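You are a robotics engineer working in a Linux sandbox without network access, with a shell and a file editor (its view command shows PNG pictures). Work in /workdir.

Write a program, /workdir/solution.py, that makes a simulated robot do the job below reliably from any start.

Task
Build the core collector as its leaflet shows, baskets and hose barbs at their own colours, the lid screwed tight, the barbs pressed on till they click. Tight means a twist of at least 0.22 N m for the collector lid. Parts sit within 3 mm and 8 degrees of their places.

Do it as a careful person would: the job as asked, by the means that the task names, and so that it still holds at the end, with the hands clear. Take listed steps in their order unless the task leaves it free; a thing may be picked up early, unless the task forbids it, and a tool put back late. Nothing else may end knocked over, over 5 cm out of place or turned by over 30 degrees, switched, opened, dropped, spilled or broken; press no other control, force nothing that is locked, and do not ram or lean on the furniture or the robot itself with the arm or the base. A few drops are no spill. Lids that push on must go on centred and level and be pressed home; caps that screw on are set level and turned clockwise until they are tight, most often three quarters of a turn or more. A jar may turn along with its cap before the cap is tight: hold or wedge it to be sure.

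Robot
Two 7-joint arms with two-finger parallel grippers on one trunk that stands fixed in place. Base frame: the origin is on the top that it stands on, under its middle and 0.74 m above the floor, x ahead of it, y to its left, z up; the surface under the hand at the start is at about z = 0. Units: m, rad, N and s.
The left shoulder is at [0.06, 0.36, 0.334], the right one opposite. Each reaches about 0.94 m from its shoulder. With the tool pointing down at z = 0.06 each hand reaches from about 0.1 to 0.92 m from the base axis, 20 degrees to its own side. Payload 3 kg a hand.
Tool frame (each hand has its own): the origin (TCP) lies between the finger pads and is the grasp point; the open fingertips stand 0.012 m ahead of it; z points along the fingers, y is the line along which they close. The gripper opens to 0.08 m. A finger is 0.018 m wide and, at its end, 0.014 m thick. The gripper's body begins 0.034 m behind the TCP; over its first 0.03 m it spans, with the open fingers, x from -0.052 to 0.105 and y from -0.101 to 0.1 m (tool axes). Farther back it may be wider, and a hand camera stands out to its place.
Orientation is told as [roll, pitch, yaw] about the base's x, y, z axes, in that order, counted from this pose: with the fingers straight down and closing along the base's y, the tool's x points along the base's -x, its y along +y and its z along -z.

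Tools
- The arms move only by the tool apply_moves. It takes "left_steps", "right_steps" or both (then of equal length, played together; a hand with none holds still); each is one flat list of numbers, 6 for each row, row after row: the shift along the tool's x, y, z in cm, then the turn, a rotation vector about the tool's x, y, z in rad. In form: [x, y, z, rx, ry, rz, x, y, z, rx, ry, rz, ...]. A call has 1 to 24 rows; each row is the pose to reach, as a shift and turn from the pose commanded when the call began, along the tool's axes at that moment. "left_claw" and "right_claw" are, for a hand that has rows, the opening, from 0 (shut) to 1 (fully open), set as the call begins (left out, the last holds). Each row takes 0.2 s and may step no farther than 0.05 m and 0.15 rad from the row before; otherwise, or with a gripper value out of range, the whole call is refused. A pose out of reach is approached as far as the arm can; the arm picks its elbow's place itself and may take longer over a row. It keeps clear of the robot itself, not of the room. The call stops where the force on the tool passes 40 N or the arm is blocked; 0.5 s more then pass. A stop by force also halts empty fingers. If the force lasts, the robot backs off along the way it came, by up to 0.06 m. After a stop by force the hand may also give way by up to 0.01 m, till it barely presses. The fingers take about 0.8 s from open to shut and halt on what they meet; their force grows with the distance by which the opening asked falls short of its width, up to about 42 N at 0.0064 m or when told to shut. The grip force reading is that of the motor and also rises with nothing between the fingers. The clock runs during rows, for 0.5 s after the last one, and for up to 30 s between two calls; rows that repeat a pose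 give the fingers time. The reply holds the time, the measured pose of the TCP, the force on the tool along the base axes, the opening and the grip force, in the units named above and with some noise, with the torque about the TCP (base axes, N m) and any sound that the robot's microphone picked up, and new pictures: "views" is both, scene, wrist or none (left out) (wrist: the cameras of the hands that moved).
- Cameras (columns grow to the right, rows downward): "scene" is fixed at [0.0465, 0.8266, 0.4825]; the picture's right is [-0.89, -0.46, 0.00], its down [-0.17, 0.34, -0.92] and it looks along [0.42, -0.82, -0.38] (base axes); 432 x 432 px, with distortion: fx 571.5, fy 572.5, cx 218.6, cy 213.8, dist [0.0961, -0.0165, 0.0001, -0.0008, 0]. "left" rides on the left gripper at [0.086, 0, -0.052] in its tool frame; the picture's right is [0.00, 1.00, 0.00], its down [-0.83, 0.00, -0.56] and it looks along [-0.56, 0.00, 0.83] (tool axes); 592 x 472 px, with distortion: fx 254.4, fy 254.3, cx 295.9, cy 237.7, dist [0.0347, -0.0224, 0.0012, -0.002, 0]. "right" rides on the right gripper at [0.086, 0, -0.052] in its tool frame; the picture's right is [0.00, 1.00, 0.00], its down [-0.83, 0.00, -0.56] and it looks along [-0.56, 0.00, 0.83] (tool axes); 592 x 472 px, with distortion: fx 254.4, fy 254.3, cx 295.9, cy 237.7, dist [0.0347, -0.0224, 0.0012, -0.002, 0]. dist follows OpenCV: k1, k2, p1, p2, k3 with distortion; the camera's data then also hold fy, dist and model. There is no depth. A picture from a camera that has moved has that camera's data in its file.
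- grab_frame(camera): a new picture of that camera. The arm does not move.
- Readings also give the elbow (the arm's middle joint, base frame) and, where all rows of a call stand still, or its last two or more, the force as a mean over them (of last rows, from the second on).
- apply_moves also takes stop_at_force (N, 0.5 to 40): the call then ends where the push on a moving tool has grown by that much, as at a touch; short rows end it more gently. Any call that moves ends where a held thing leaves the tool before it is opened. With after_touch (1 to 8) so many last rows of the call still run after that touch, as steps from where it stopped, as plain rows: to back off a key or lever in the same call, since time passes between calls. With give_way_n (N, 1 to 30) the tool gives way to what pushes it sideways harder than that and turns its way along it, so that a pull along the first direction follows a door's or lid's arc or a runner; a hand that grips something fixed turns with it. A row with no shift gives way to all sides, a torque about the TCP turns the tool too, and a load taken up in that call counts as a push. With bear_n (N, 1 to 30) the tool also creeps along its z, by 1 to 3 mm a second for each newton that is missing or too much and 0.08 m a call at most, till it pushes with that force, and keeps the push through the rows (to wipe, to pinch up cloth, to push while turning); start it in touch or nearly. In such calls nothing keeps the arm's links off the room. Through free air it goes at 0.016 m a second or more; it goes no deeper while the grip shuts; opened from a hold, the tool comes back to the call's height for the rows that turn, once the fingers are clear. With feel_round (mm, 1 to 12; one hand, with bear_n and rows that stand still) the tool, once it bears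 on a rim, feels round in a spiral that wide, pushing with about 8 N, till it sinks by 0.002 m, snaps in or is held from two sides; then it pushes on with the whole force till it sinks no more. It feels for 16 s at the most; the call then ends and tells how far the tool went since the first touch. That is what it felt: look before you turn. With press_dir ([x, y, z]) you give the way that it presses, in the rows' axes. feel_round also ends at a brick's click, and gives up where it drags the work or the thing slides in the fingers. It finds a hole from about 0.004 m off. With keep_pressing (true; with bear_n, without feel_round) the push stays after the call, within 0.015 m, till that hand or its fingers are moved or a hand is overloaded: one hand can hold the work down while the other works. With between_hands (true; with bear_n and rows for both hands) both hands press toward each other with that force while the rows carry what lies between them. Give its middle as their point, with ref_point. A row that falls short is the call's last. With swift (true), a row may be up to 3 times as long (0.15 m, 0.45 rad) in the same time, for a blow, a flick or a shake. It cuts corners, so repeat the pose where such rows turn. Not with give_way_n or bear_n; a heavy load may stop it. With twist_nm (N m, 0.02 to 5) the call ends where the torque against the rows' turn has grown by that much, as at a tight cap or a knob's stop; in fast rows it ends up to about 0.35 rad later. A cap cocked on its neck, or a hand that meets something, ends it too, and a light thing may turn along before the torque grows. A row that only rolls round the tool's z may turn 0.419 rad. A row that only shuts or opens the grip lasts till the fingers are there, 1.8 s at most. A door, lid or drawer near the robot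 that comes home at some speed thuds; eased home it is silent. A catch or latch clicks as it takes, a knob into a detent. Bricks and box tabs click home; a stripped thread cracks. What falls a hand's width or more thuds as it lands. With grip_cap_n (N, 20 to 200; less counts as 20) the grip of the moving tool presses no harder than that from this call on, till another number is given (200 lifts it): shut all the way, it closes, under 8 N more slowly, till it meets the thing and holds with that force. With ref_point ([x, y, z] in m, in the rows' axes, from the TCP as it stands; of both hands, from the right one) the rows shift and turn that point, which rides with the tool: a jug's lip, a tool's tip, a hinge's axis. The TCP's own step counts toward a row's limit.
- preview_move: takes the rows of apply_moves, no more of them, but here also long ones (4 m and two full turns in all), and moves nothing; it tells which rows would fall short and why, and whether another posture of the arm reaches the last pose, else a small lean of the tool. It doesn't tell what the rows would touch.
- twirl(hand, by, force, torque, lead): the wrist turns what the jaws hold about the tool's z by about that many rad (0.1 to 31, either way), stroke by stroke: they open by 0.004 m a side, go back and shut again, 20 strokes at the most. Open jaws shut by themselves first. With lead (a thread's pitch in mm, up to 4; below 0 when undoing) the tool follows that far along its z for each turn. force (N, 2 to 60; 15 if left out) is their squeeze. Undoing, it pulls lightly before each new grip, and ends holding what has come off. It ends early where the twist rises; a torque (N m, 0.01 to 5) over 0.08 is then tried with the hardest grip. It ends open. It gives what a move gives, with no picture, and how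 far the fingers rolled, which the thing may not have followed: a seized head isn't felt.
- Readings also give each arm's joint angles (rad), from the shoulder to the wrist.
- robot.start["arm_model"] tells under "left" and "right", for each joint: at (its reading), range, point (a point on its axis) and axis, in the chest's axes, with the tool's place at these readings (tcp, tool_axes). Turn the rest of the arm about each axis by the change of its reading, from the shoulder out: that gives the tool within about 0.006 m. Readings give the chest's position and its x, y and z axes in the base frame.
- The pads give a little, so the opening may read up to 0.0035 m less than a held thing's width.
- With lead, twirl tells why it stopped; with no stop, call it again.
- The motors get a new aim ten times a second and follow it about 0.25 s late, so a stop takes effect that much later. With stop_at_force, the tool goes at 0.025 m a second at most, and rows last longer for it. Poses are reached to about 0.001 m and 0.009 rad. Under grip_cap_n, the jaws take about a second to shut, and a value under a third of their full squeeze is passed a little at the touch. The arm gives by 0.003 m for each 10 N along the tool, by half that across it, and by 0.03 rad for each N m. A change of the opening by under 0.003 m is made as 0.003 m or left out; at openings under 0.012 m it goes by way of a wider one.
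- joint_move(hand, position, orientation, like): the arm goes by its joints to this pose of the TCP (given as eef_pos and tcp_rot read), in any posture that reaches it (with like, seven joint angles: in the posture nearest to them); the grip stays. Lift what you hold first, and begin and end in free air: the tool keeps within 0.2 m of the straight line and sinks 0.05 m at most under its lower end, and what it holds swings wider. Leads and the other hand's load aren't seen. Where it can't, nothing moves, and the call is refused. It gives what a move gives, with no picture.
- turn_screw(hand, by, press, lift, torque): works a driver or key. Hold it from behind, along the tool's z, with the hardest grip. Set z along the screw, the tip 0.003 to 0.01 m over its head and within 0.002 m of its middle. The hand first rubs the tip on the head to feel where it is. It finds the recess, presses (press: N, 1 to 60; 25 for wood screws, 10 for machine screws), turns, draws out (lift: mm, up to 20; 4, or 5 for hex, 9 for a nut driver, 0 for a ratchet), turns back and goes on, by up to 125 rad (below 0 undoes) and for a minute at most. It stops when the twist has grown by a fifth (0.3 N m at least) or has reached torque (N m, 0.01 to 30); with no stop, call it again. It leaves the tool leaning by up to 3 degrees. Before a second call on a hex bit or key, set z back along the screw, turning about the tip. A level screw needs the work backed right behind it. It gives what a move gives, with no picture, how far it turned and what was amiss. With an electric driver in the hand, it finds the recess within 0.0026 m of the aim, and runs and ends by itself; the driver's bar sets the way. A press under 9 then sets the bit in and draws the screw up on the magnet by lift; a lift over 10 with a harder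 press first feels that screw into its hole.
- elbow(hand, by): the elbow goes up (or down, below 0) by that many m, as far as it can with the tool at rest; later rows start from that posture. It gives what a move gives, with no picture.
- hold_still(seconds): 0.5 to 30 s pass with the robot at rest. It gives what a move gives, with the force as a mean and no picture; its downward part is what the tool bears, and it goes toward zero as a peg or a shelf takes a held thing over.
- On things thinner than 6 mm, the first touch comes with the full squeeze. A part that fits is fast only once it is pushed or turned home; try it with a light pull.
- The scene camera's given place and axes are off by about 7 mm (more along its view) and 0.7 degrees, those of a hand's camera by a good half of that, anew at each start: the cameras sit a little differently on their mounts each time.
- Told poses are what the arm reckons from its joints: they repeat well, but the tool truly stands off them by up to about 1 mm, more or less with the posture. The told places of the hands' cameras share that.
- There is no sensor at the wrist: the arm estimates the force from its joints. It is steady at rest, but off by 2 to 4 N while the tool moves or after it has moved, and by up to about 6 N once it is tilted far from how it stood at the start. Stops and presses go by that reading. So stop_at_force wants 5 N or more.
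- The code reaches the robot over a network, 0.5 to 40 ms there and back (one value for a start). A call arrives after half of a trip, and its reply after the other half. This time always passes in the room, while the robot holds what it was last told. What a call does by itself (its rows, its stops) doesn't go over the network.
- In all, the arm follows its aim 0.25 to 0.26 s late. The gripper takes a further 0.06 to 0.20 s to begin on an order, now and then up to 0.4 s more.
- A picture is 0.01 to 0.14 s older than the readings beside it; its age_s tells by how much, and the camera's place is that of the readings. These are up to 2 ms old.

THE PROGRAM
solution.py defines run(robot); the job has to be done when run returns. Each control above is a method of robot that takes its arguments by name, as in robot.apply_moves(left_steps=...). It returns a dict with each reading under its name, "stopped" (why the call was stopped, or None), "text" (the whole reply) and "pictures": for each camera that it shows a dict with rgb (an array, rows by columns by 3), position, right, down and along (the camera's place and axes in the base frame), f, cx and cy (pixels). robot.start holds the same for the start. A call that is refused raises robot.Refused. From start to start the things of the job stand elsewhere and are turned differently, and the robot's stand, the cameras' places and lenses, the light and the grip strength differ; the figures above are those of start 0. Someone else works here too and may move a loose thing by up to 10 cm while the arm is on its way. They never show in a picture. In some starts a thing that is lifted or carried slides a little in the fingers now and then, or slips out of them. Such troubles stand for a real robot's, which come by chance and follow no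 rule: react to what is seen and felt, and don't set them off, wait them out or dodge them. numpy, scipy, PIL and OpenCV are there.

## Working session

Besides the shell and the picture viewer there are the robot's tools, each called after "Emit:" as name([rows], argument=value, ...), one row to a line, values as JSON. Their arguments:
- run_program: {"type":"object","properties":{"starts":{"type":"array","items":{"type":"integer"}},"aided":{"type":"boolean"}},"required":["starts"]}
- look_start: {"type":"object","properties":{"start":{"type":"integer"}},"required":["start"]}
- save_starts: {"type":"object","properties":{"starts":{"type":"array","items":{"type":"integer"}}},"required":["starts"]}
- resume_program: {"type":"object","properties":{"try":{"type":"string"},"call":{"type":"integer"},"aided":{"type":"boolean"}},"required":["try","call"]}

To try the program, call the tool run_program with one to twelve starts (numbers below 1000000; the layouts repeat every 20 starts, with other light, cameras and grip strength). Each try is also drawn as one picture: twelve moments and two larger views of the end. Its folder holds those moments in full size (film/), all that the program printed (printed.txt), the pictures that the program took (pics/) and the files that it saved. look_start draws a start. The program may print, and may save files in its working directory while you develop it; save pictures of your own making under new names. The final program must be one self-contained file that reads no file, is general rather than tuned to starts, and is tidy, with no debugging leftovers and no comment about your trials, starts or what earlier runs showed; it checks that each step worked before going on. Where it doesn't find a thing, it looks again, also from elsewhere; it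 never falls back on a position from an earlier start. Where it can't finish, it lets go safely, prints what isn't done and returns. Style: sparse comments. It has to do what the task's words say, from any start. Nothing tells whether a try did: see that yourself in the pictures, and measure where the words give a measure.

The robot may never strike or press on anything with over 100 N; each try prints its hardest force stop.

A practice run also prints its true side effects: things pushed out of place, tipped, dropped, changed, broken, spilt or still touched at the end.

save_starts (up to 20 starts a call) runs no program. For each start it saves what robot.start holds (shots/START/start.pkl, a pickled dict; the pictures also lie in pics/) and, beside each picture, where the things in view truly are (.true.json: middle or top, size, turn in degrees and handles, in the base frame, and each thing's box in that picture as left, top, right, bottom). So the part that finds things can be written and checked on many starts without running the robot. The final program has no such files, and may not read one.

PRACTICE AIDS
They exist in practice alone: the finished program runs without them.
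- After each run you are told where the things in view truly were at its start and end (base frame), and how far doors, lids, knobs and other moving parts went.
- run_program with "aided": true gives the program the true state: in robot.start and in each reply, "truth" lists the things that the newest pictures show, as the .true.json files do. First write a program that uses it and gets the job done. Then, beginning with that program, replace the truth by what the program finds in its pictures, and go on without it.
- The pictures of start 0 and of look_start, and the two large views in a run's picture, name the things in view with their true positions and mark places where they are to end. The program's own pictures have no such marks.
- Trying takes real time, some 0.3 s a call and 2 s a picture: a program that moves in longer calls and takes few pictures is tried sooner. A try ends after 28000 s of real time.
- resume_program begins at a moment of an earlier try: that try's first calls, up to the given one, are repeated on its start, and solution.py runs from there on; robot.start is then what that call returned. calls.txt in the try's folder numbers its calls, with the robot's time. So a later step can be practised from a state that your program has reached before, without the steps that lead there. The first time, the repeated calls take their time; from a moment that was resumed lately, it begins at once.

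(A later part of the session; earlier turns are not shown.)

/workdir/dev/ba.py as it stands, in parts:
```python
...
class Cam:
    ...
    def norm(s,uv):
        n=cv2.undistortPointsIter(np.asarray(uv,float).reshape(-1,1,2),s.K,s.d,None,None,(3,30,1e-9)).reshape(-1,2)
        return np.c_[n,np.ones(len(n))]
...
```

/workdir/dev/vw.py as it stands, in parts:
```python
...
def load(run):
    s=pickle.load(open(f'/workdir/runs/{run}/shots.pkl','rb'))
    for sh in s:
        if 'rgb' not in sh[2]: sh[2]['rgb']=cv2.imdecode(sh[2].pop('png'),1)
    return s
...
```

View /workdir/v/a.png

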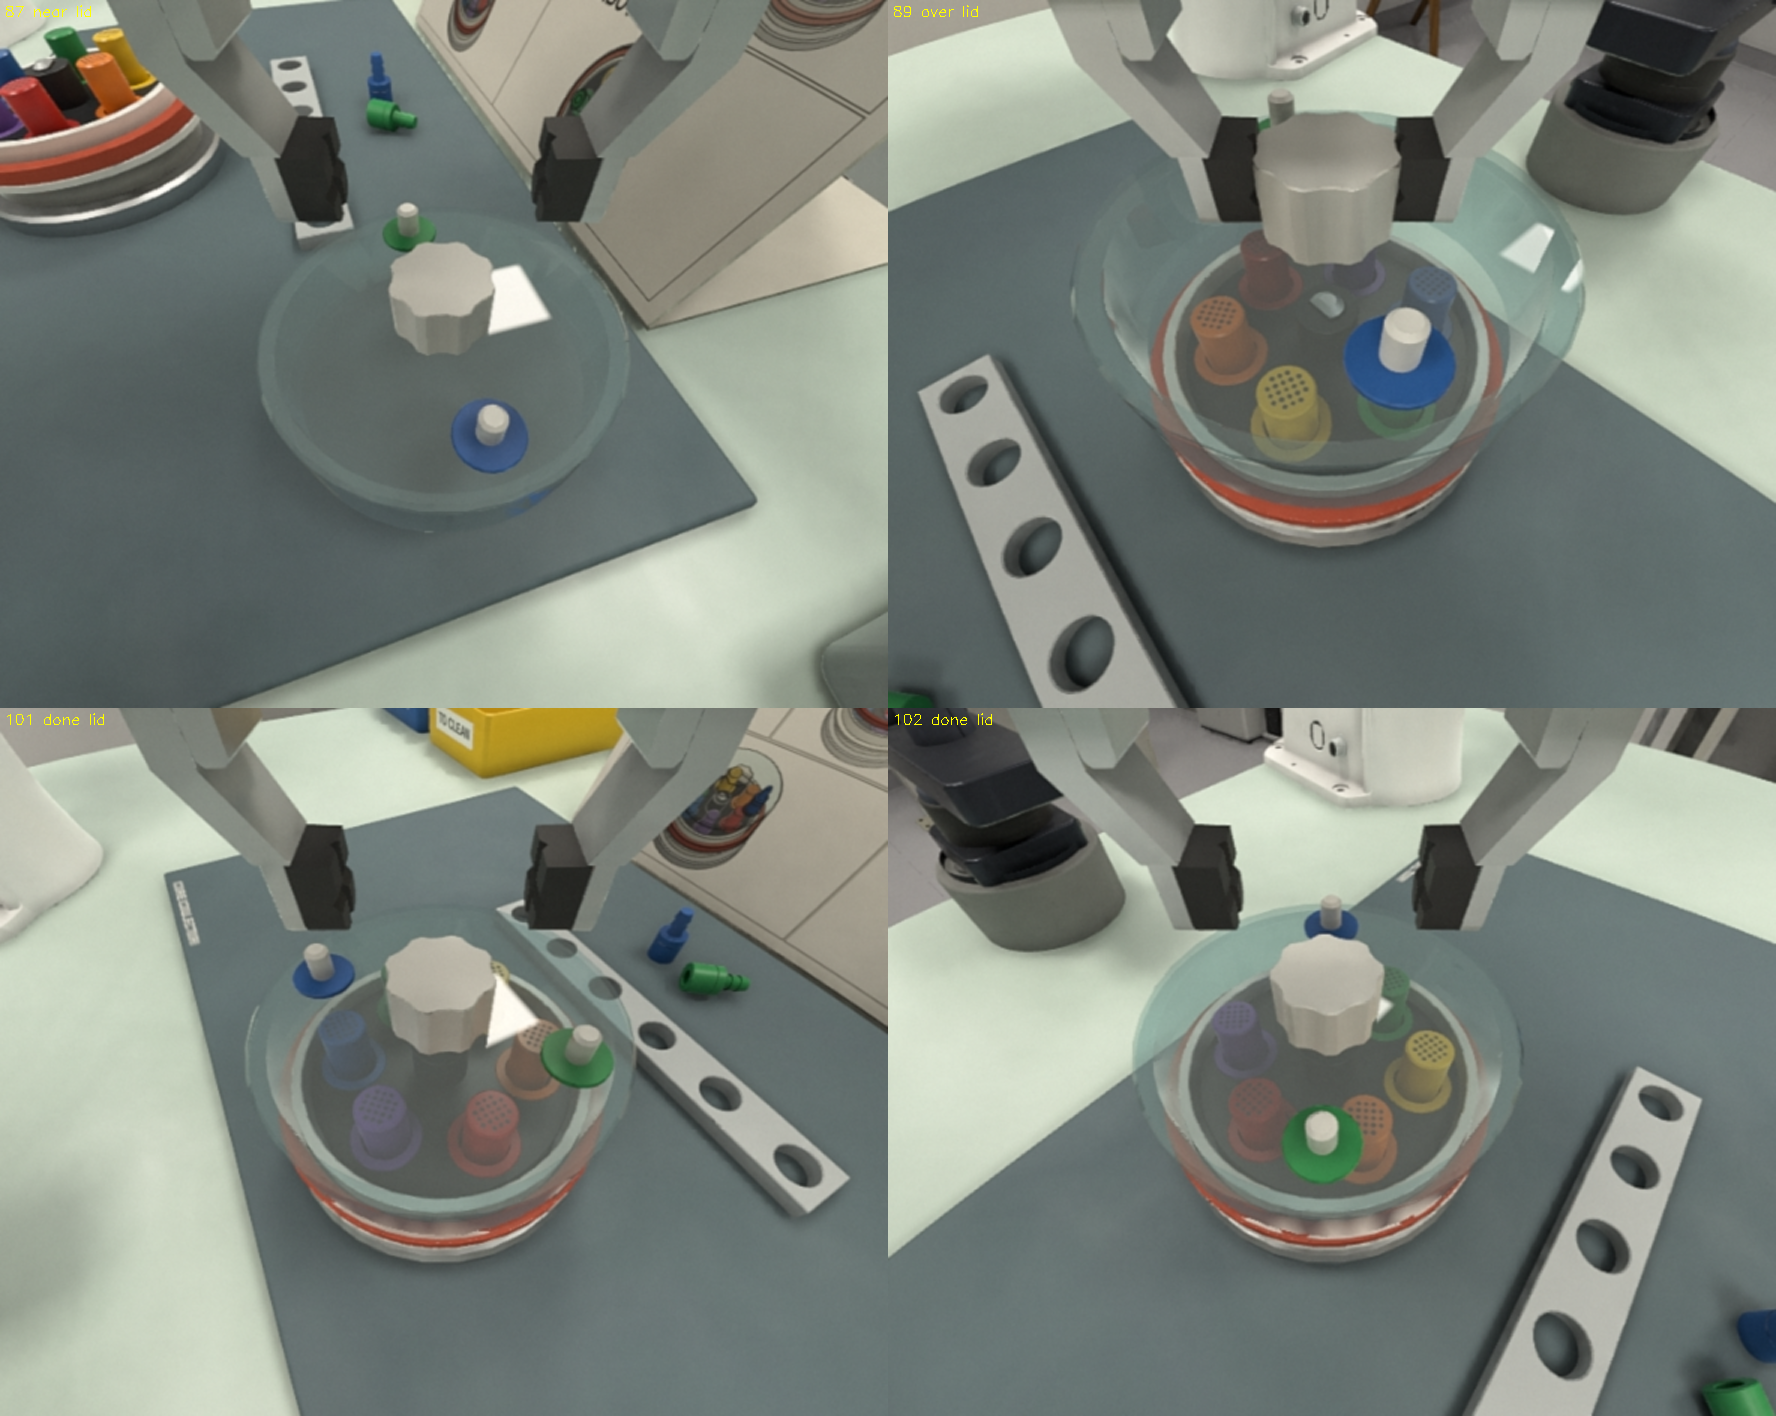

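```bash
cd /workdir/dev; ls ../runs; python3 - <<'E'
import glob,re,pickle,math,numpy as np
rows=[]
for d in sorted(glob.glob('/workdir/runs/0*_start*')):
    try: s=pickle.load(open(d+'/shots.pkl','rb'))
    except Exception as e: continue
    for x in s:
        if len(x)<5 or not isinstance(x[4],dict): continue
        side=x[1]
        if side=='scene': continue
        r=x[3]; T=x[4].get('collector lid')
        if not T or side+'_width' not in r: continue
        w=r[side+'_width']; g=r[side+'_grasp_force']
        p=np.array(r[side+'_eef_pos'])
        if 0.029<w<0.036 and g>20 and np.linalg.norm(p[:2]-T['centre'][:2])<0.004:
            rel=(math.degrees(r[side+'_tcp_rot'][2])-T['yaw'])%180
            rows.append((round(rel,1),w,g,d[-12:]))
for r in sorted(set(rows)): print(r)
E
```

```text
002_start0
003_start0
004_start1
004_start6
005_start0
005_start10
005_start11
005_start13
005_start15
005_start17
005_start18
005_start2
005_start3
005_start4
005_start7
005_start8
006_start3
007_start3
008_start3
009_start3
010_start3
011_start3
012_start3
013_start3
014_start3
015_start3
016_start3
016_start4
017_start4
018_start0
018_start4
018_start7
(17.8, 0.032, 31.6, 's/018_start4')
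(18.7, 0.0316, 41.7, 's/018_start0')
(18.7, 0.0316, 42.3, 's/018_start0')
(19.0, 0.0317, 32.0, 's/018_start4')
(62.3, 0.0319, 39.5, 's/010_start3')
(63.2, 0.0317, 40.5, 's/010_start3')
(63.3, 0.0315, 39.8, 's/010_start3')
(64.2, 0.0315, 40.5, 's/010_start3')
(64.7, 0.0314, 39.6, 's/010_start3')
(65.3, 0.0312, 40.3, 's/010_start3')
(65.4, 0.0317, 39.9, 's/009_start3')
(65.6, 0.0317, 39.8, 's/009_start3')
(65.9, 0.0312, 39.9, 's/010_start3')
(65.9, 0.0317, 40.2, 's/009_start3')
(66.1, 0.0317, 40.4, 's/009_start3')
(66.3, 0.0317, 39.7, 's/009_start3')
(66.3, 0.0317, 40.4, 's/009_start3')
(66.5, 0.0317, 40.0, 's/009_start3')
(66.5, 0.0317, 40.3, 's/009_start3')
(66.6, 0.0317, 39.7, 's/009_start3')
(66.7, 0.0312, 39.9, 's/010_start3')
(66.7, 0.0315, 40.3, 's/009_start3')
(67.0, 0.0312, 40.2, 's/010_start3')
(67.0, 0.0315, 40.5, 's/009_start3')
(67.1, 0.0314, 40.0, 's/009_start3')
(67.2, 0.0314, 40.3, 's/009_start3')
(67.2, 0.0315, 39.8, 's/009_start3')
(67.3, 0.0315, 40.1, 's/009_start3')
(67.4, 0.0314, 39.5, 's/009_start3')
(67.4, 0.0314, 40.1, 's/009_start3')
(67.5, 0.0312, 40.0, 's/010_start3')
(67.7, 0.0314, 40.4, 's/009_start3')
(67.8, 0.0314, 39.9, 's/009_start3')
(67.9, 0.0314, 39.7, 's/009_start3')
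(67.9, 0.0314, 40.6, 's/009_start3')
(68.0, 0.0314, 39.5, 's/009_start3')
(68.1, 0.0314, 39.9, 's/009_start3')
(88.1, 0.0334, 40.1, 's/015_start3')
(88.7, 0.0334, 39.9, 's/015_start3')
(108.5, 0.0315, 40.3, 's/010_start3')
(111.7, 0.0312, 31.7, 's/018_start4')
(112.0, 0.0312, 32.1, 's/018_start4')
(113.4, 0.0312, 31.9, 's/018_start4')
(120.3, 0.0323, 31.0, 's/018_start7')
(121.8, 0.0325, 32.1, 's/018_start4')
(121.8, 0.0325, 42.4, 's/018_start0')
(121.9, 0.0325, 31.7, 's/018_start4')
(122.6, 0.0325, 40.1, 's/016_start3')
(123.6, 0.0327, 40.2, 's/015_start3')
(124.1, 0.0327, 40.1, 's/015_start3')
(143.6, 0.0331, 40.0, 's/010_start3')
(157.6, 0.0311, 31.9, 's/018_start7')
(157.7, 0.0312, 32.1, 's/018_start4')
(157.7, 0.0312, 32.5, 's/018_start4')
(157.9, 0.0312, 40.2, 's/016_start3')
(158.0, 0.0312, 32.5, 's/018_start4')
(158.1, 0.0312, 32.1, 's/018_start4')
(158.1, 0.0312, 32.2, 's/018_start4')
(158.3, 0.0311, 42.2, 's/018_start0')
(158.4, 0.0311, 31.8, 's/018_start7')
(158.6, 0.0312, 38.3, 's/016_start3')
(158.6, 0.0312, 39.9, 's/016_start3')
(158.7, 0.0311, 31.5, 's/018_start7')
(160.1, 0.0313, 41.2, 's/018_start0')
(160.2, 0.0315, 32.1, 's/018_start7')
(160.2, 0.0315, 40.0, 's/016_start3')
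(160.3, 0.0314, 39.8, 's/015_start3')
(160.3, 0.0315, 40.2, 's/016_start3')
(160.5, 0.0315, 39.2, 's/016_start3')
(160.6, 0.0316, 31.1, 's/018_start7')
(160.8, 0.0315, 41.0, 's/018_start0')
(161.1, 0.0315, 42.2, 's/018_start0')
(161.3, 0.0315, 40.0, 's/016_start3')
(161.3, 0.0316, 41.3, 's/018_start0')
(161.3, 0.0316, 42.3, 's/018_start0')
(161.3, 0.0317, 40.2, 's/015_start3')
(161.4, 0.0316, 32.1, 's/018_start7')
(161.6, 0.0315, 40.1, 's/015_start3')
(161.8, 0.0316, 41.6, 's/018_start0')
(161.8, 0.0316, 41.8, 's/018_start0')
(161.8, 0.0317, 31.9, 's/018_start4')
(161.8, 0.0317, 32.0, 's/018_start4')
(161.8, 0.0317, 40.6, 's/015_start3')
(161.9, 0.0317, 39.7, 's/016_start3')
(161.9, 0.0317, 40.4, 's/015_start3')
(161.9, 0.032, 31.7, 's/018_start4')
(162.0, 0.0318, 31.7, 's/018_start7')
(162.1, 0.0317, 32.5, 's/018_start4')
(162.1, 0.032, 31.8, 's/018_start7')
(162.1, 0.032, 31.9, 's/018_start4')
(162.1, 0.032, 31.9, 's/018_start7')
(162.4, 0.0317, 39.6, 's/015_start3')
(162.5, 0.0317, 40.2, 's/016_start3')
(162.6, 0.0317, 40.0, 's/016_start3')
(162.6, 0.032, 31.7, 's/018_start7')
(179.3, 0.034, 39.9, 's/009_start3')
(179.3, 0.034, 39.9, 's/010_start3')
(179.3, 0.034, 40.3, 's/010_start3')
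(179.4, 0.034, 39.8, 's/010_start3')
(179.4, 0.034, 40.2, 's/009_start3')
(179.7, 0.034, 39.4, 's/008_start3')
(179.7, 0.034, 39.9, 's/008_start3')
(179.7, 0.034, 40.3, 's/008_start3')
(179.8, 0.034, 40.1, 's/010_start3')
```

```bash
cd /workdir/runs; ls -ld --time-style=full-iso 01[5-8]_* | cut -c24-; ls -l --time-style=full-iso 018_start7 | cut -c24-; tail -3 018_start7/calls.txt; grep -n -B6 -A6 "held thing left" 018_start4/log.txt | sed 's/ q\[.*//' | cut -c1-260
```

```text
t 4096 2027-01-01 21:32:02.947078408 +0000 015_start3
t 4096 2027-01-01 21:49:04.935115761 +0000 016_start3
t 4096 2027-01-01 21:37:00.119089269 +0000 016_start4
t 4096 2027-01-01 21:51:22.863120802 +0000 017_start4
t 4096 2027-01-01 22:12:25.075166935 +0000 018_start0
t 4096 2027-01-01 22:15:51.359174474 +0000 018_start4
t 4096 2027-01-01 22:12:24.115166900 +0000 018_start7

t    12925 1970-01-01 00:00:00.000000000 +0000 calls.txt
t     4096 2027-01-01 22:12:24.071166898 +0000 film
t  1070803 1970-01-01 00:00:00.000000000 +0000 film.png
t   159504 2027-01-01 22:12:05.695154076 +0000 log.txt
t    12288 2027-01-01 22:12:00.732537972 +0000 pics
t       24 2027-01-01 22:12:05.692097936 +0000 printed.txt
t 48192325 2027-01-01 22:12:07.095166277 +0000 shots.pkl
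t    71088 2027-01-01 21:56:47.030771373 +0000 solution.py
545 801.8 s apply_moves
546 802.9 s apply_moves
547 804.6 s apply_moves
185-      > right joints allow a turn about the tool's z of: [3.665, -2.967]
186-72 t120.0 apply_moves right rows2 {'right_claw': 0.0} p[0.4159, 0.2147, 0.0284] r[-0.005, -0.003, 2.173] F[-0.4, -0.2, -0.9] M[0.18, -0.18, 0.0] w0.0211 g32.3
187-      > right joints allow a turn about the tool's z of: [3.665, -2.967]
188-73 t121.3 apply_moves right rows4 {} p[0.4162, 0.215, 0.0583] r[-0.005, -0.003, 2.173] F[-1.0, -0.2, -2.0] M[-0.01, -0.08, 0.04] w0.0221 g0.1
189-      > right joints allow a turn about the tool's z of: [3.665, -2.967]
190-74 t121.8 apply_moves right rows4 {} p[0.4155, 0.2148, 0.0631] r[-0.005, -0.003, 2.173] F[0.9, -0.1, -2.4] M[-0.06, 0.06, -0.02] w0.0 g24.6
191:      > right joints allow a turn about the tool's z of: [3.665, -2.967] | stopped in row 1 (right hand): the held thing left the tool; the commanded pose is now the measured one
192-   # TROUBLE carousel the part has slipped out
193-75 t123.1 apply_moves right rows2 {'right_claw': 0.075} p[0.4155, 0.2148, 0.0631] r[-0.005, -0.003, 2.173] F[0.9, 0.2, -2.7] M[-0.07, 0.06, -0.02] w0.006 g0.0
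194-      > right joints allow a turn about the tool's z of: [3.665, -2.967]
195-76 t125.8 apply_moves right rows11 {} p[0.4156, 0.214, 0.1506] r[-0.005, -0.003, 2.173] F[-0.9, 1.9, -1.6] M[-0.1, -0.15, -0.05] w0.006 g0.1
196-      > right joints allow a turn about the tool's z of: [3.665, -2.967]
197-77 t126.8 apply_moves right rows2 {} p[0.4154, 0.2146, 0.1996] r[-0.005, -0.003, 2.173] F[-1.1, 0.4, -0.5] M[-0.1, -0.28, -0.11] w0.006 g0.0
--
1087-      > right joints allow a turn about the tool's z of: [4.363, -2.094]
1088-423 t621.1 apply_moves right rows5 {'stop_at_force': 7.0} p[0.2698, -0.0004, 0.095] r[0.007, -0.02, 2.548] F[-0.5, 0.0, -1.2] M[0.03, -0.11, -0.03] w0.0471 g0.0
1089-      > right joints allow a turn about the tool's z of: [4.363, -2.094]
1090-424 t623.0 apply_moves right rows2 {'right_claw': 0.0} p[0.2699, -0.0003, 0.0951] r[0.007, -0.02, 2.548] F[0.2, 0.7, -1.2] M[0.25, -0.49, -0.05] w0.032 g31.5
1091-      > right joints allow a turn about the tool's z of: [4.363, -2.094]
1092-425 t624.3 apply_moves right rows4 {} p[0.27, -0.0001, 0.1255] r[0.003, -0.019, 2.548] F[-0.7, 1.1, -2.0] M[-0.34, -0.08, -0.14] w0.0 g25.3
1093:      > right joints allow a turn about the tool's z of: [3.491, -2.094] | stopped in row 4 (right hand): the held thing left the tool; the commanded pose is now the measured one
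1094-   # TROUBLE lid the part has slipped out
1095-426 t625.6 apply_moves right rows2 {'right_claw': 0.075} p[0.2699, -0.0002, 0.1254] r[0.005, -0.019, 2.548] F[-0.5, 1.2, -2.0] M[-0.35, -0.06, -0.15] w0.006 g0.0
1096-      > right joints allow a turn about the tool's z of: [3.491, -2.094]
1097-427 t626.9 apply_moves right rows4 {} p[0.2698, -0.0002, 0.1501] r[0.005, -0.019, 2.548] F[-0.8, 1.2, -2.2] M[0.0, -0.09, 0.04] w0.006 g0.2
1098-      > right joints allow a turn about the tool's z of: [3.491, -2.094]
1099-428 t627.9 apply_moves right rows2 {} p[0.2704, 0.0004, 0.1999] r[0.005, -0.019, 2.548] F[-0.5, 0.8, 0.1] M[-0.18, -0.08, -0.16] w0.006 g0.0
```

```bash
cd /workdir/dev; cat vw.py tl.py; python3 - <<'E'
import glob,re,pickle,math,numpy as np
for d in sorted(glob.glob('/workdir/runs/0*_start*')):
    try: s=pickle.load(open(d+'/shots.pkl','rb'))
    except Exception as e: continue
    out=[]
    for i,x in enumerate(s):
        if len(x)<5 or not isinstance(x[4],dict): continue
        for n,t in x[4].items():
            if 'basket' in n and 'core' in n and t.get('tilt',0)>45: out.append((i,x[0][:8],n.split()[0],t['tilt']))
    if out: print(d,out[:40])
E
```

```text
import pickle, cv2, numpy as np, sys
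def load(run):
    s=pickle.load(open(f'/workdir/runs/{run}/shots.pkl','rb'))
    for sh in s:
        if 'rgb' not in sh[2]: sh[2]['rgb']=cv2.imdecode(sh[2].pop('png'),1)
    return s
def bgr(pic): return cv2.cvtColor(pic['rgb'],cv2.COLOR_RGB2BGR)
def sheet(ims,cols,path,scale=1.0,rot=False,labels=None):
    out=[]
    H=max(i.shape[0] for i in ims); W=max(i.shape[1] for i in ims)
    for k,im in enumerate(ims):
        if rot: im=cv2.rotate(im,cv2.ROTATE_180)
        c=np.zeros((H,W,3),np.uint8); c[:im.shape[0],:im.shape[1]]=im if im.ndim==3 else im[...,None]
        c=cv2.resize(c,None,fx=scale,fy=scale,interpolation=cv2.INTER_CUBIC if scale>=1 else cv2.INTER_AREA)
        if labels is not None: cv2.putText(c,str(labels[k]),(4,16),0,0.5,(0,255,255),1)
        out.append(c)
    while len(out)%cols: out.append(np.zeros_like(out[0]))
    cv2.imwrite(path,np.vstack([np.hstack(out[i:i+cols]) for i in range(0,len(out),cols)]))
import sys,os,glob,time
sys.path.insert(0,'/workdir/dev')
from vw import *
np.set_printoptions(precision=2,suppress=True,linewidth=200)
exec(''.join(open(f'/workdir/dev/{f}').read() for f in ('s1.py','s2.py','s3.py','s4.py') if os.path.exists(f'/workdir/dev/{f}')))
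def note(*a): pass
NAMES={'collector cup':'cup','sieve disc':'sieve','basket carousel':'carousel','seal ring':'ring','collector lid':'lid','vacuum hose barb':'blue barb','probe hose barb':'green barb',**{c+' core basket':c+' basket' for c in HOLES}}
def truth(T):
    out={}
    for n,t in T.items():
        if n in NAMES:
            b=Body(NAMES[n]); R=spin(math.radians(t['yaw']+90))
            b=b.at(np.array(t['centre'])-[0,0,{'sieve':.022,'basket':.046,'lid':.054,'barb':.033}.get(b.kind,b.height)/2],R); b.true=t; out[b.name]=b
    return out
def view(sh,mount=np.zeros(6),gain=np.ones(3)):
    r=sh[3]; s=sh[1]
    return View(sh[2],np.array(r[s+'_eef_pos']),Rotation.from_euler('xyz',r[s+'_tcp_rot']).as_matrix()@DOWNWARD,r[s+'_width'],mount,gain)
def draw(v,bodies,others=(),k=3,box=None,reach=2,pad=14):
    ms=[m for b in bodies for m in match_edges(v,b,[o for o in others if o.name!=b.name],reach)]
    own=[(b,m) for b in bodies for m in match_edges(v,b,[o for o in others if o.name!=b.name],reach)]
    im=cv2.cvtColor(np.clip(v.rgb,0,255).astype(np.uint8),cv2.COLOR_RGB2BGR)
    c,_=cv2.findContours(v.open,cv2.RETR_LIST,cv2.CHAIN_APPROX_NONE); cv2.drawContours(im,c,-1,(255,255,0),1)
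    if box is None:
        u=np.vstack([v.project(b.world(b.skin())) for b in bodies]); box=np.clip(np.r_[u.min(0)-pad,u.max(0)+pad],0,[580,460,592,472]).astype(int)
    x0,y0,x1,y1=box
    if k>20: k=k/max(x1-x0,y1-y0)
    im=cv2.resize(im[y0:y1,x0:x1],None,fx=k,fy=k,interpolation=cv2.INTER_CUBIC)
    for b,m in own:
        u=v.project(b.world(m.points)); ok=m.found&(abs(np.sum((u-m.pixels)*m.normals,1))<1)
        for q,o in zip((u-[x0,y0]+.5)*k-.5,ok): cv2.circle(im,(int(round(q[0])),int(round(q[1]))),1,(255,255,255) if o else (255,0,255),-1)
    return cv2.rotate(im,cv2.ROTATE_180)
MS=(.005,.005,.005,.008,.008,.008)
def calib(shs,cup):
    V=[view(s) for s in shs]; best=None
    for g in sorted(itertools.product((0,-.007,.007),repeat=3),key=np.linalg.norm):
        for v in V: v.seat(np.r_[g,0,0,0])
        f=fit(cup,V,(.006,.006,0,0,0,0),reaches=(14,10,7,5,3,2,2),mount_spread=MS)
        if best is None or f.support>best[1].support: best=(V[0].mount,f)
        if f.support>.85: break
    return best[0],best[1],V
def setup3():
    s=load('005_start3'); m,f,V=calib(s[2:6],truth(s[-1][4])['cup'])
    return m,gain_of([x for x in s[:2] if x[1]=='right'][0])
def gain_of(sh):
    v=view(sh); g=np.array([[x,y,0.008] for x in np.linspace(.22,.45,30) for y in np.linspace(-.18,.18,50)])
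    g=g[v.shows(g)]; u=v.project(g).astype(int)
    return BOARD_RGB/np.median(v.rgb[u[:,1],u[:,0]],0)
```

```bash
cd /workdir/runs; for r in 018_start0 016_start3; do grep -h -B4 "# pressed" $r/log.txt | sed 's/ q\[.*//; s/right joints allow a turn about the tool.s z of: \[[^]]*\]//; s/left joints allow a turn about the tool.s z of: \[[^]]*\]//' | cut -c1-250; done; grep -l "snap" */log.txt; grep -h -B1 "snap" 01[0-4]*/log.txt | sed 's/ q\[.*//; s/right joints allow a turn about the tool.s z of: \[[^]]*\]//' | cut -c1-250
```

```text
430 picture 104 left peek
   # peek green barb(292.4,40.0,83.7 t0 |e 0.4,-0.0,0.2 T0)
431 t636.4 apply_moves left rows18 {'stop_at_force': 28} p[0.2929, 0.04, 0.1001] r[0.003, 0.005, -2.091] F[-1.0, 1.5, 2.0] M[-0.11, 0.02, 0.08] w0.0155 g42.2
      >  | heard: snap | stopped in row 7 (left hand): the force on the tool changed by as much as was asked; the commanded pose now lies on the row's line, as far along as the tool got
   # pressed green barb(292.9,40.0,82.5 t0 |e -0.1,-0.0,0.0 T0) [-1.0,1.5,2.0] True
--
503 picture 116 left peek
   # peek blue barb(247.5,-40.3,82.7 t0 |e -0.6,-0.2,-0.8 T0)
504 t763.4 apply_moves left rows18 {'stop_at_force': 28} p[0.249, -0.0415, 0.0984] r[0.012, 0.002, -2.62] F[-0.4, -1.9, -1.1] M[-0.15, -0.17, 0.03] w0.0162 g42.4
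      >  | heard: snap | stopped in row 14 (left hand): the force on the tool changed by as much as was asked; the commanded pose now lies on the row's line, as far along as the tool got
   # pressed blue barb(249.0,-41.7,81.3 t1 |e -0.1,-0.6,-1.2 T0) [-0.4,-1.9,-1.1] True
423 picture 100 right peek
   # peek green barb(291.9,40.5,83.3 t0 |e -1.1,0.5,-0.2 T3)
424 t591.8 apply_moves right rows18 {'stop_at_force': 28} p[0.2921, 0.04, 0.0998] r[0.007, 0.044, 0.523] F[-0.3, -0.1, -0.3] M[0.05, 0.04, 0.01] w0.0158 g40.7
      >  | heard: snap | stopped in row 16 (right hand): the force on the tool changed by as much as was asked; the commanded pose now lies on the row's line, as far along as the tool got
   # pressed green barb(291.9,39.9,81.8 t0 |e -0.2,-0.1,-0.7 T1) [-0.3,-0.1,-0.3] True
--
494 picture 118 right peek
   # peek blue barb(246.4,-40.4,83.4 t0 |e -0.5,-0.4,-0.1 T2)
495 t661.2 apply_moves right rows18 {'stop_at_force': 28} p[0.2466, -0.0403, 0.0988] r[0.005, 0.009, 0.792] F[0.2, 0.1, 0.4] M[0.13, -0.01, 0.04] w0.0161 g40.1
      >  | heard: snap | stopped in row 13 (right hand): the force on the tool changed by as much as was asked; the commanded pose now lies on the row's line, as far along as the tool got
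   # pressed blue barb(246.5,-40.3,82.0 t0 |e -0.5,-0.4,-0.5 T0) [0.2,0.1,0.4] True
011_start3/log.txt
012_start3/log.txt
016_start3/log.txt
018_start0/log.txt
018_start7/log.txt
27 t304.3 apply_moves right rows5 {} p[0.2993, -0.0373, 0.099] r[0.002, 0.0, 2.341] F[-3.8, -4.5, 21.1] M[0.12, -0.18, -0.04] w0.0161 g40.0
      >  | heard: snap | stops so far: 1, the hardest at 40 N
--
47 t441.1 apply_moves right rows21 {'stop_at_force': 6} p[0.2709, 0.1908, 0.0252] r[0.002, -0.527, 1.209] F[-0.1, -0.6, 0.2] M[0.08, 0.02, 0.23] w0.0312 g0.1
      >  | the right wrist leant on something, up to 32 N | heard: snap | stops so far: 2, the hardest at 40 N | stopped in row 14 (right hand): the arm was blocked (hand on something outside); the commanded pose is now the measured one
```

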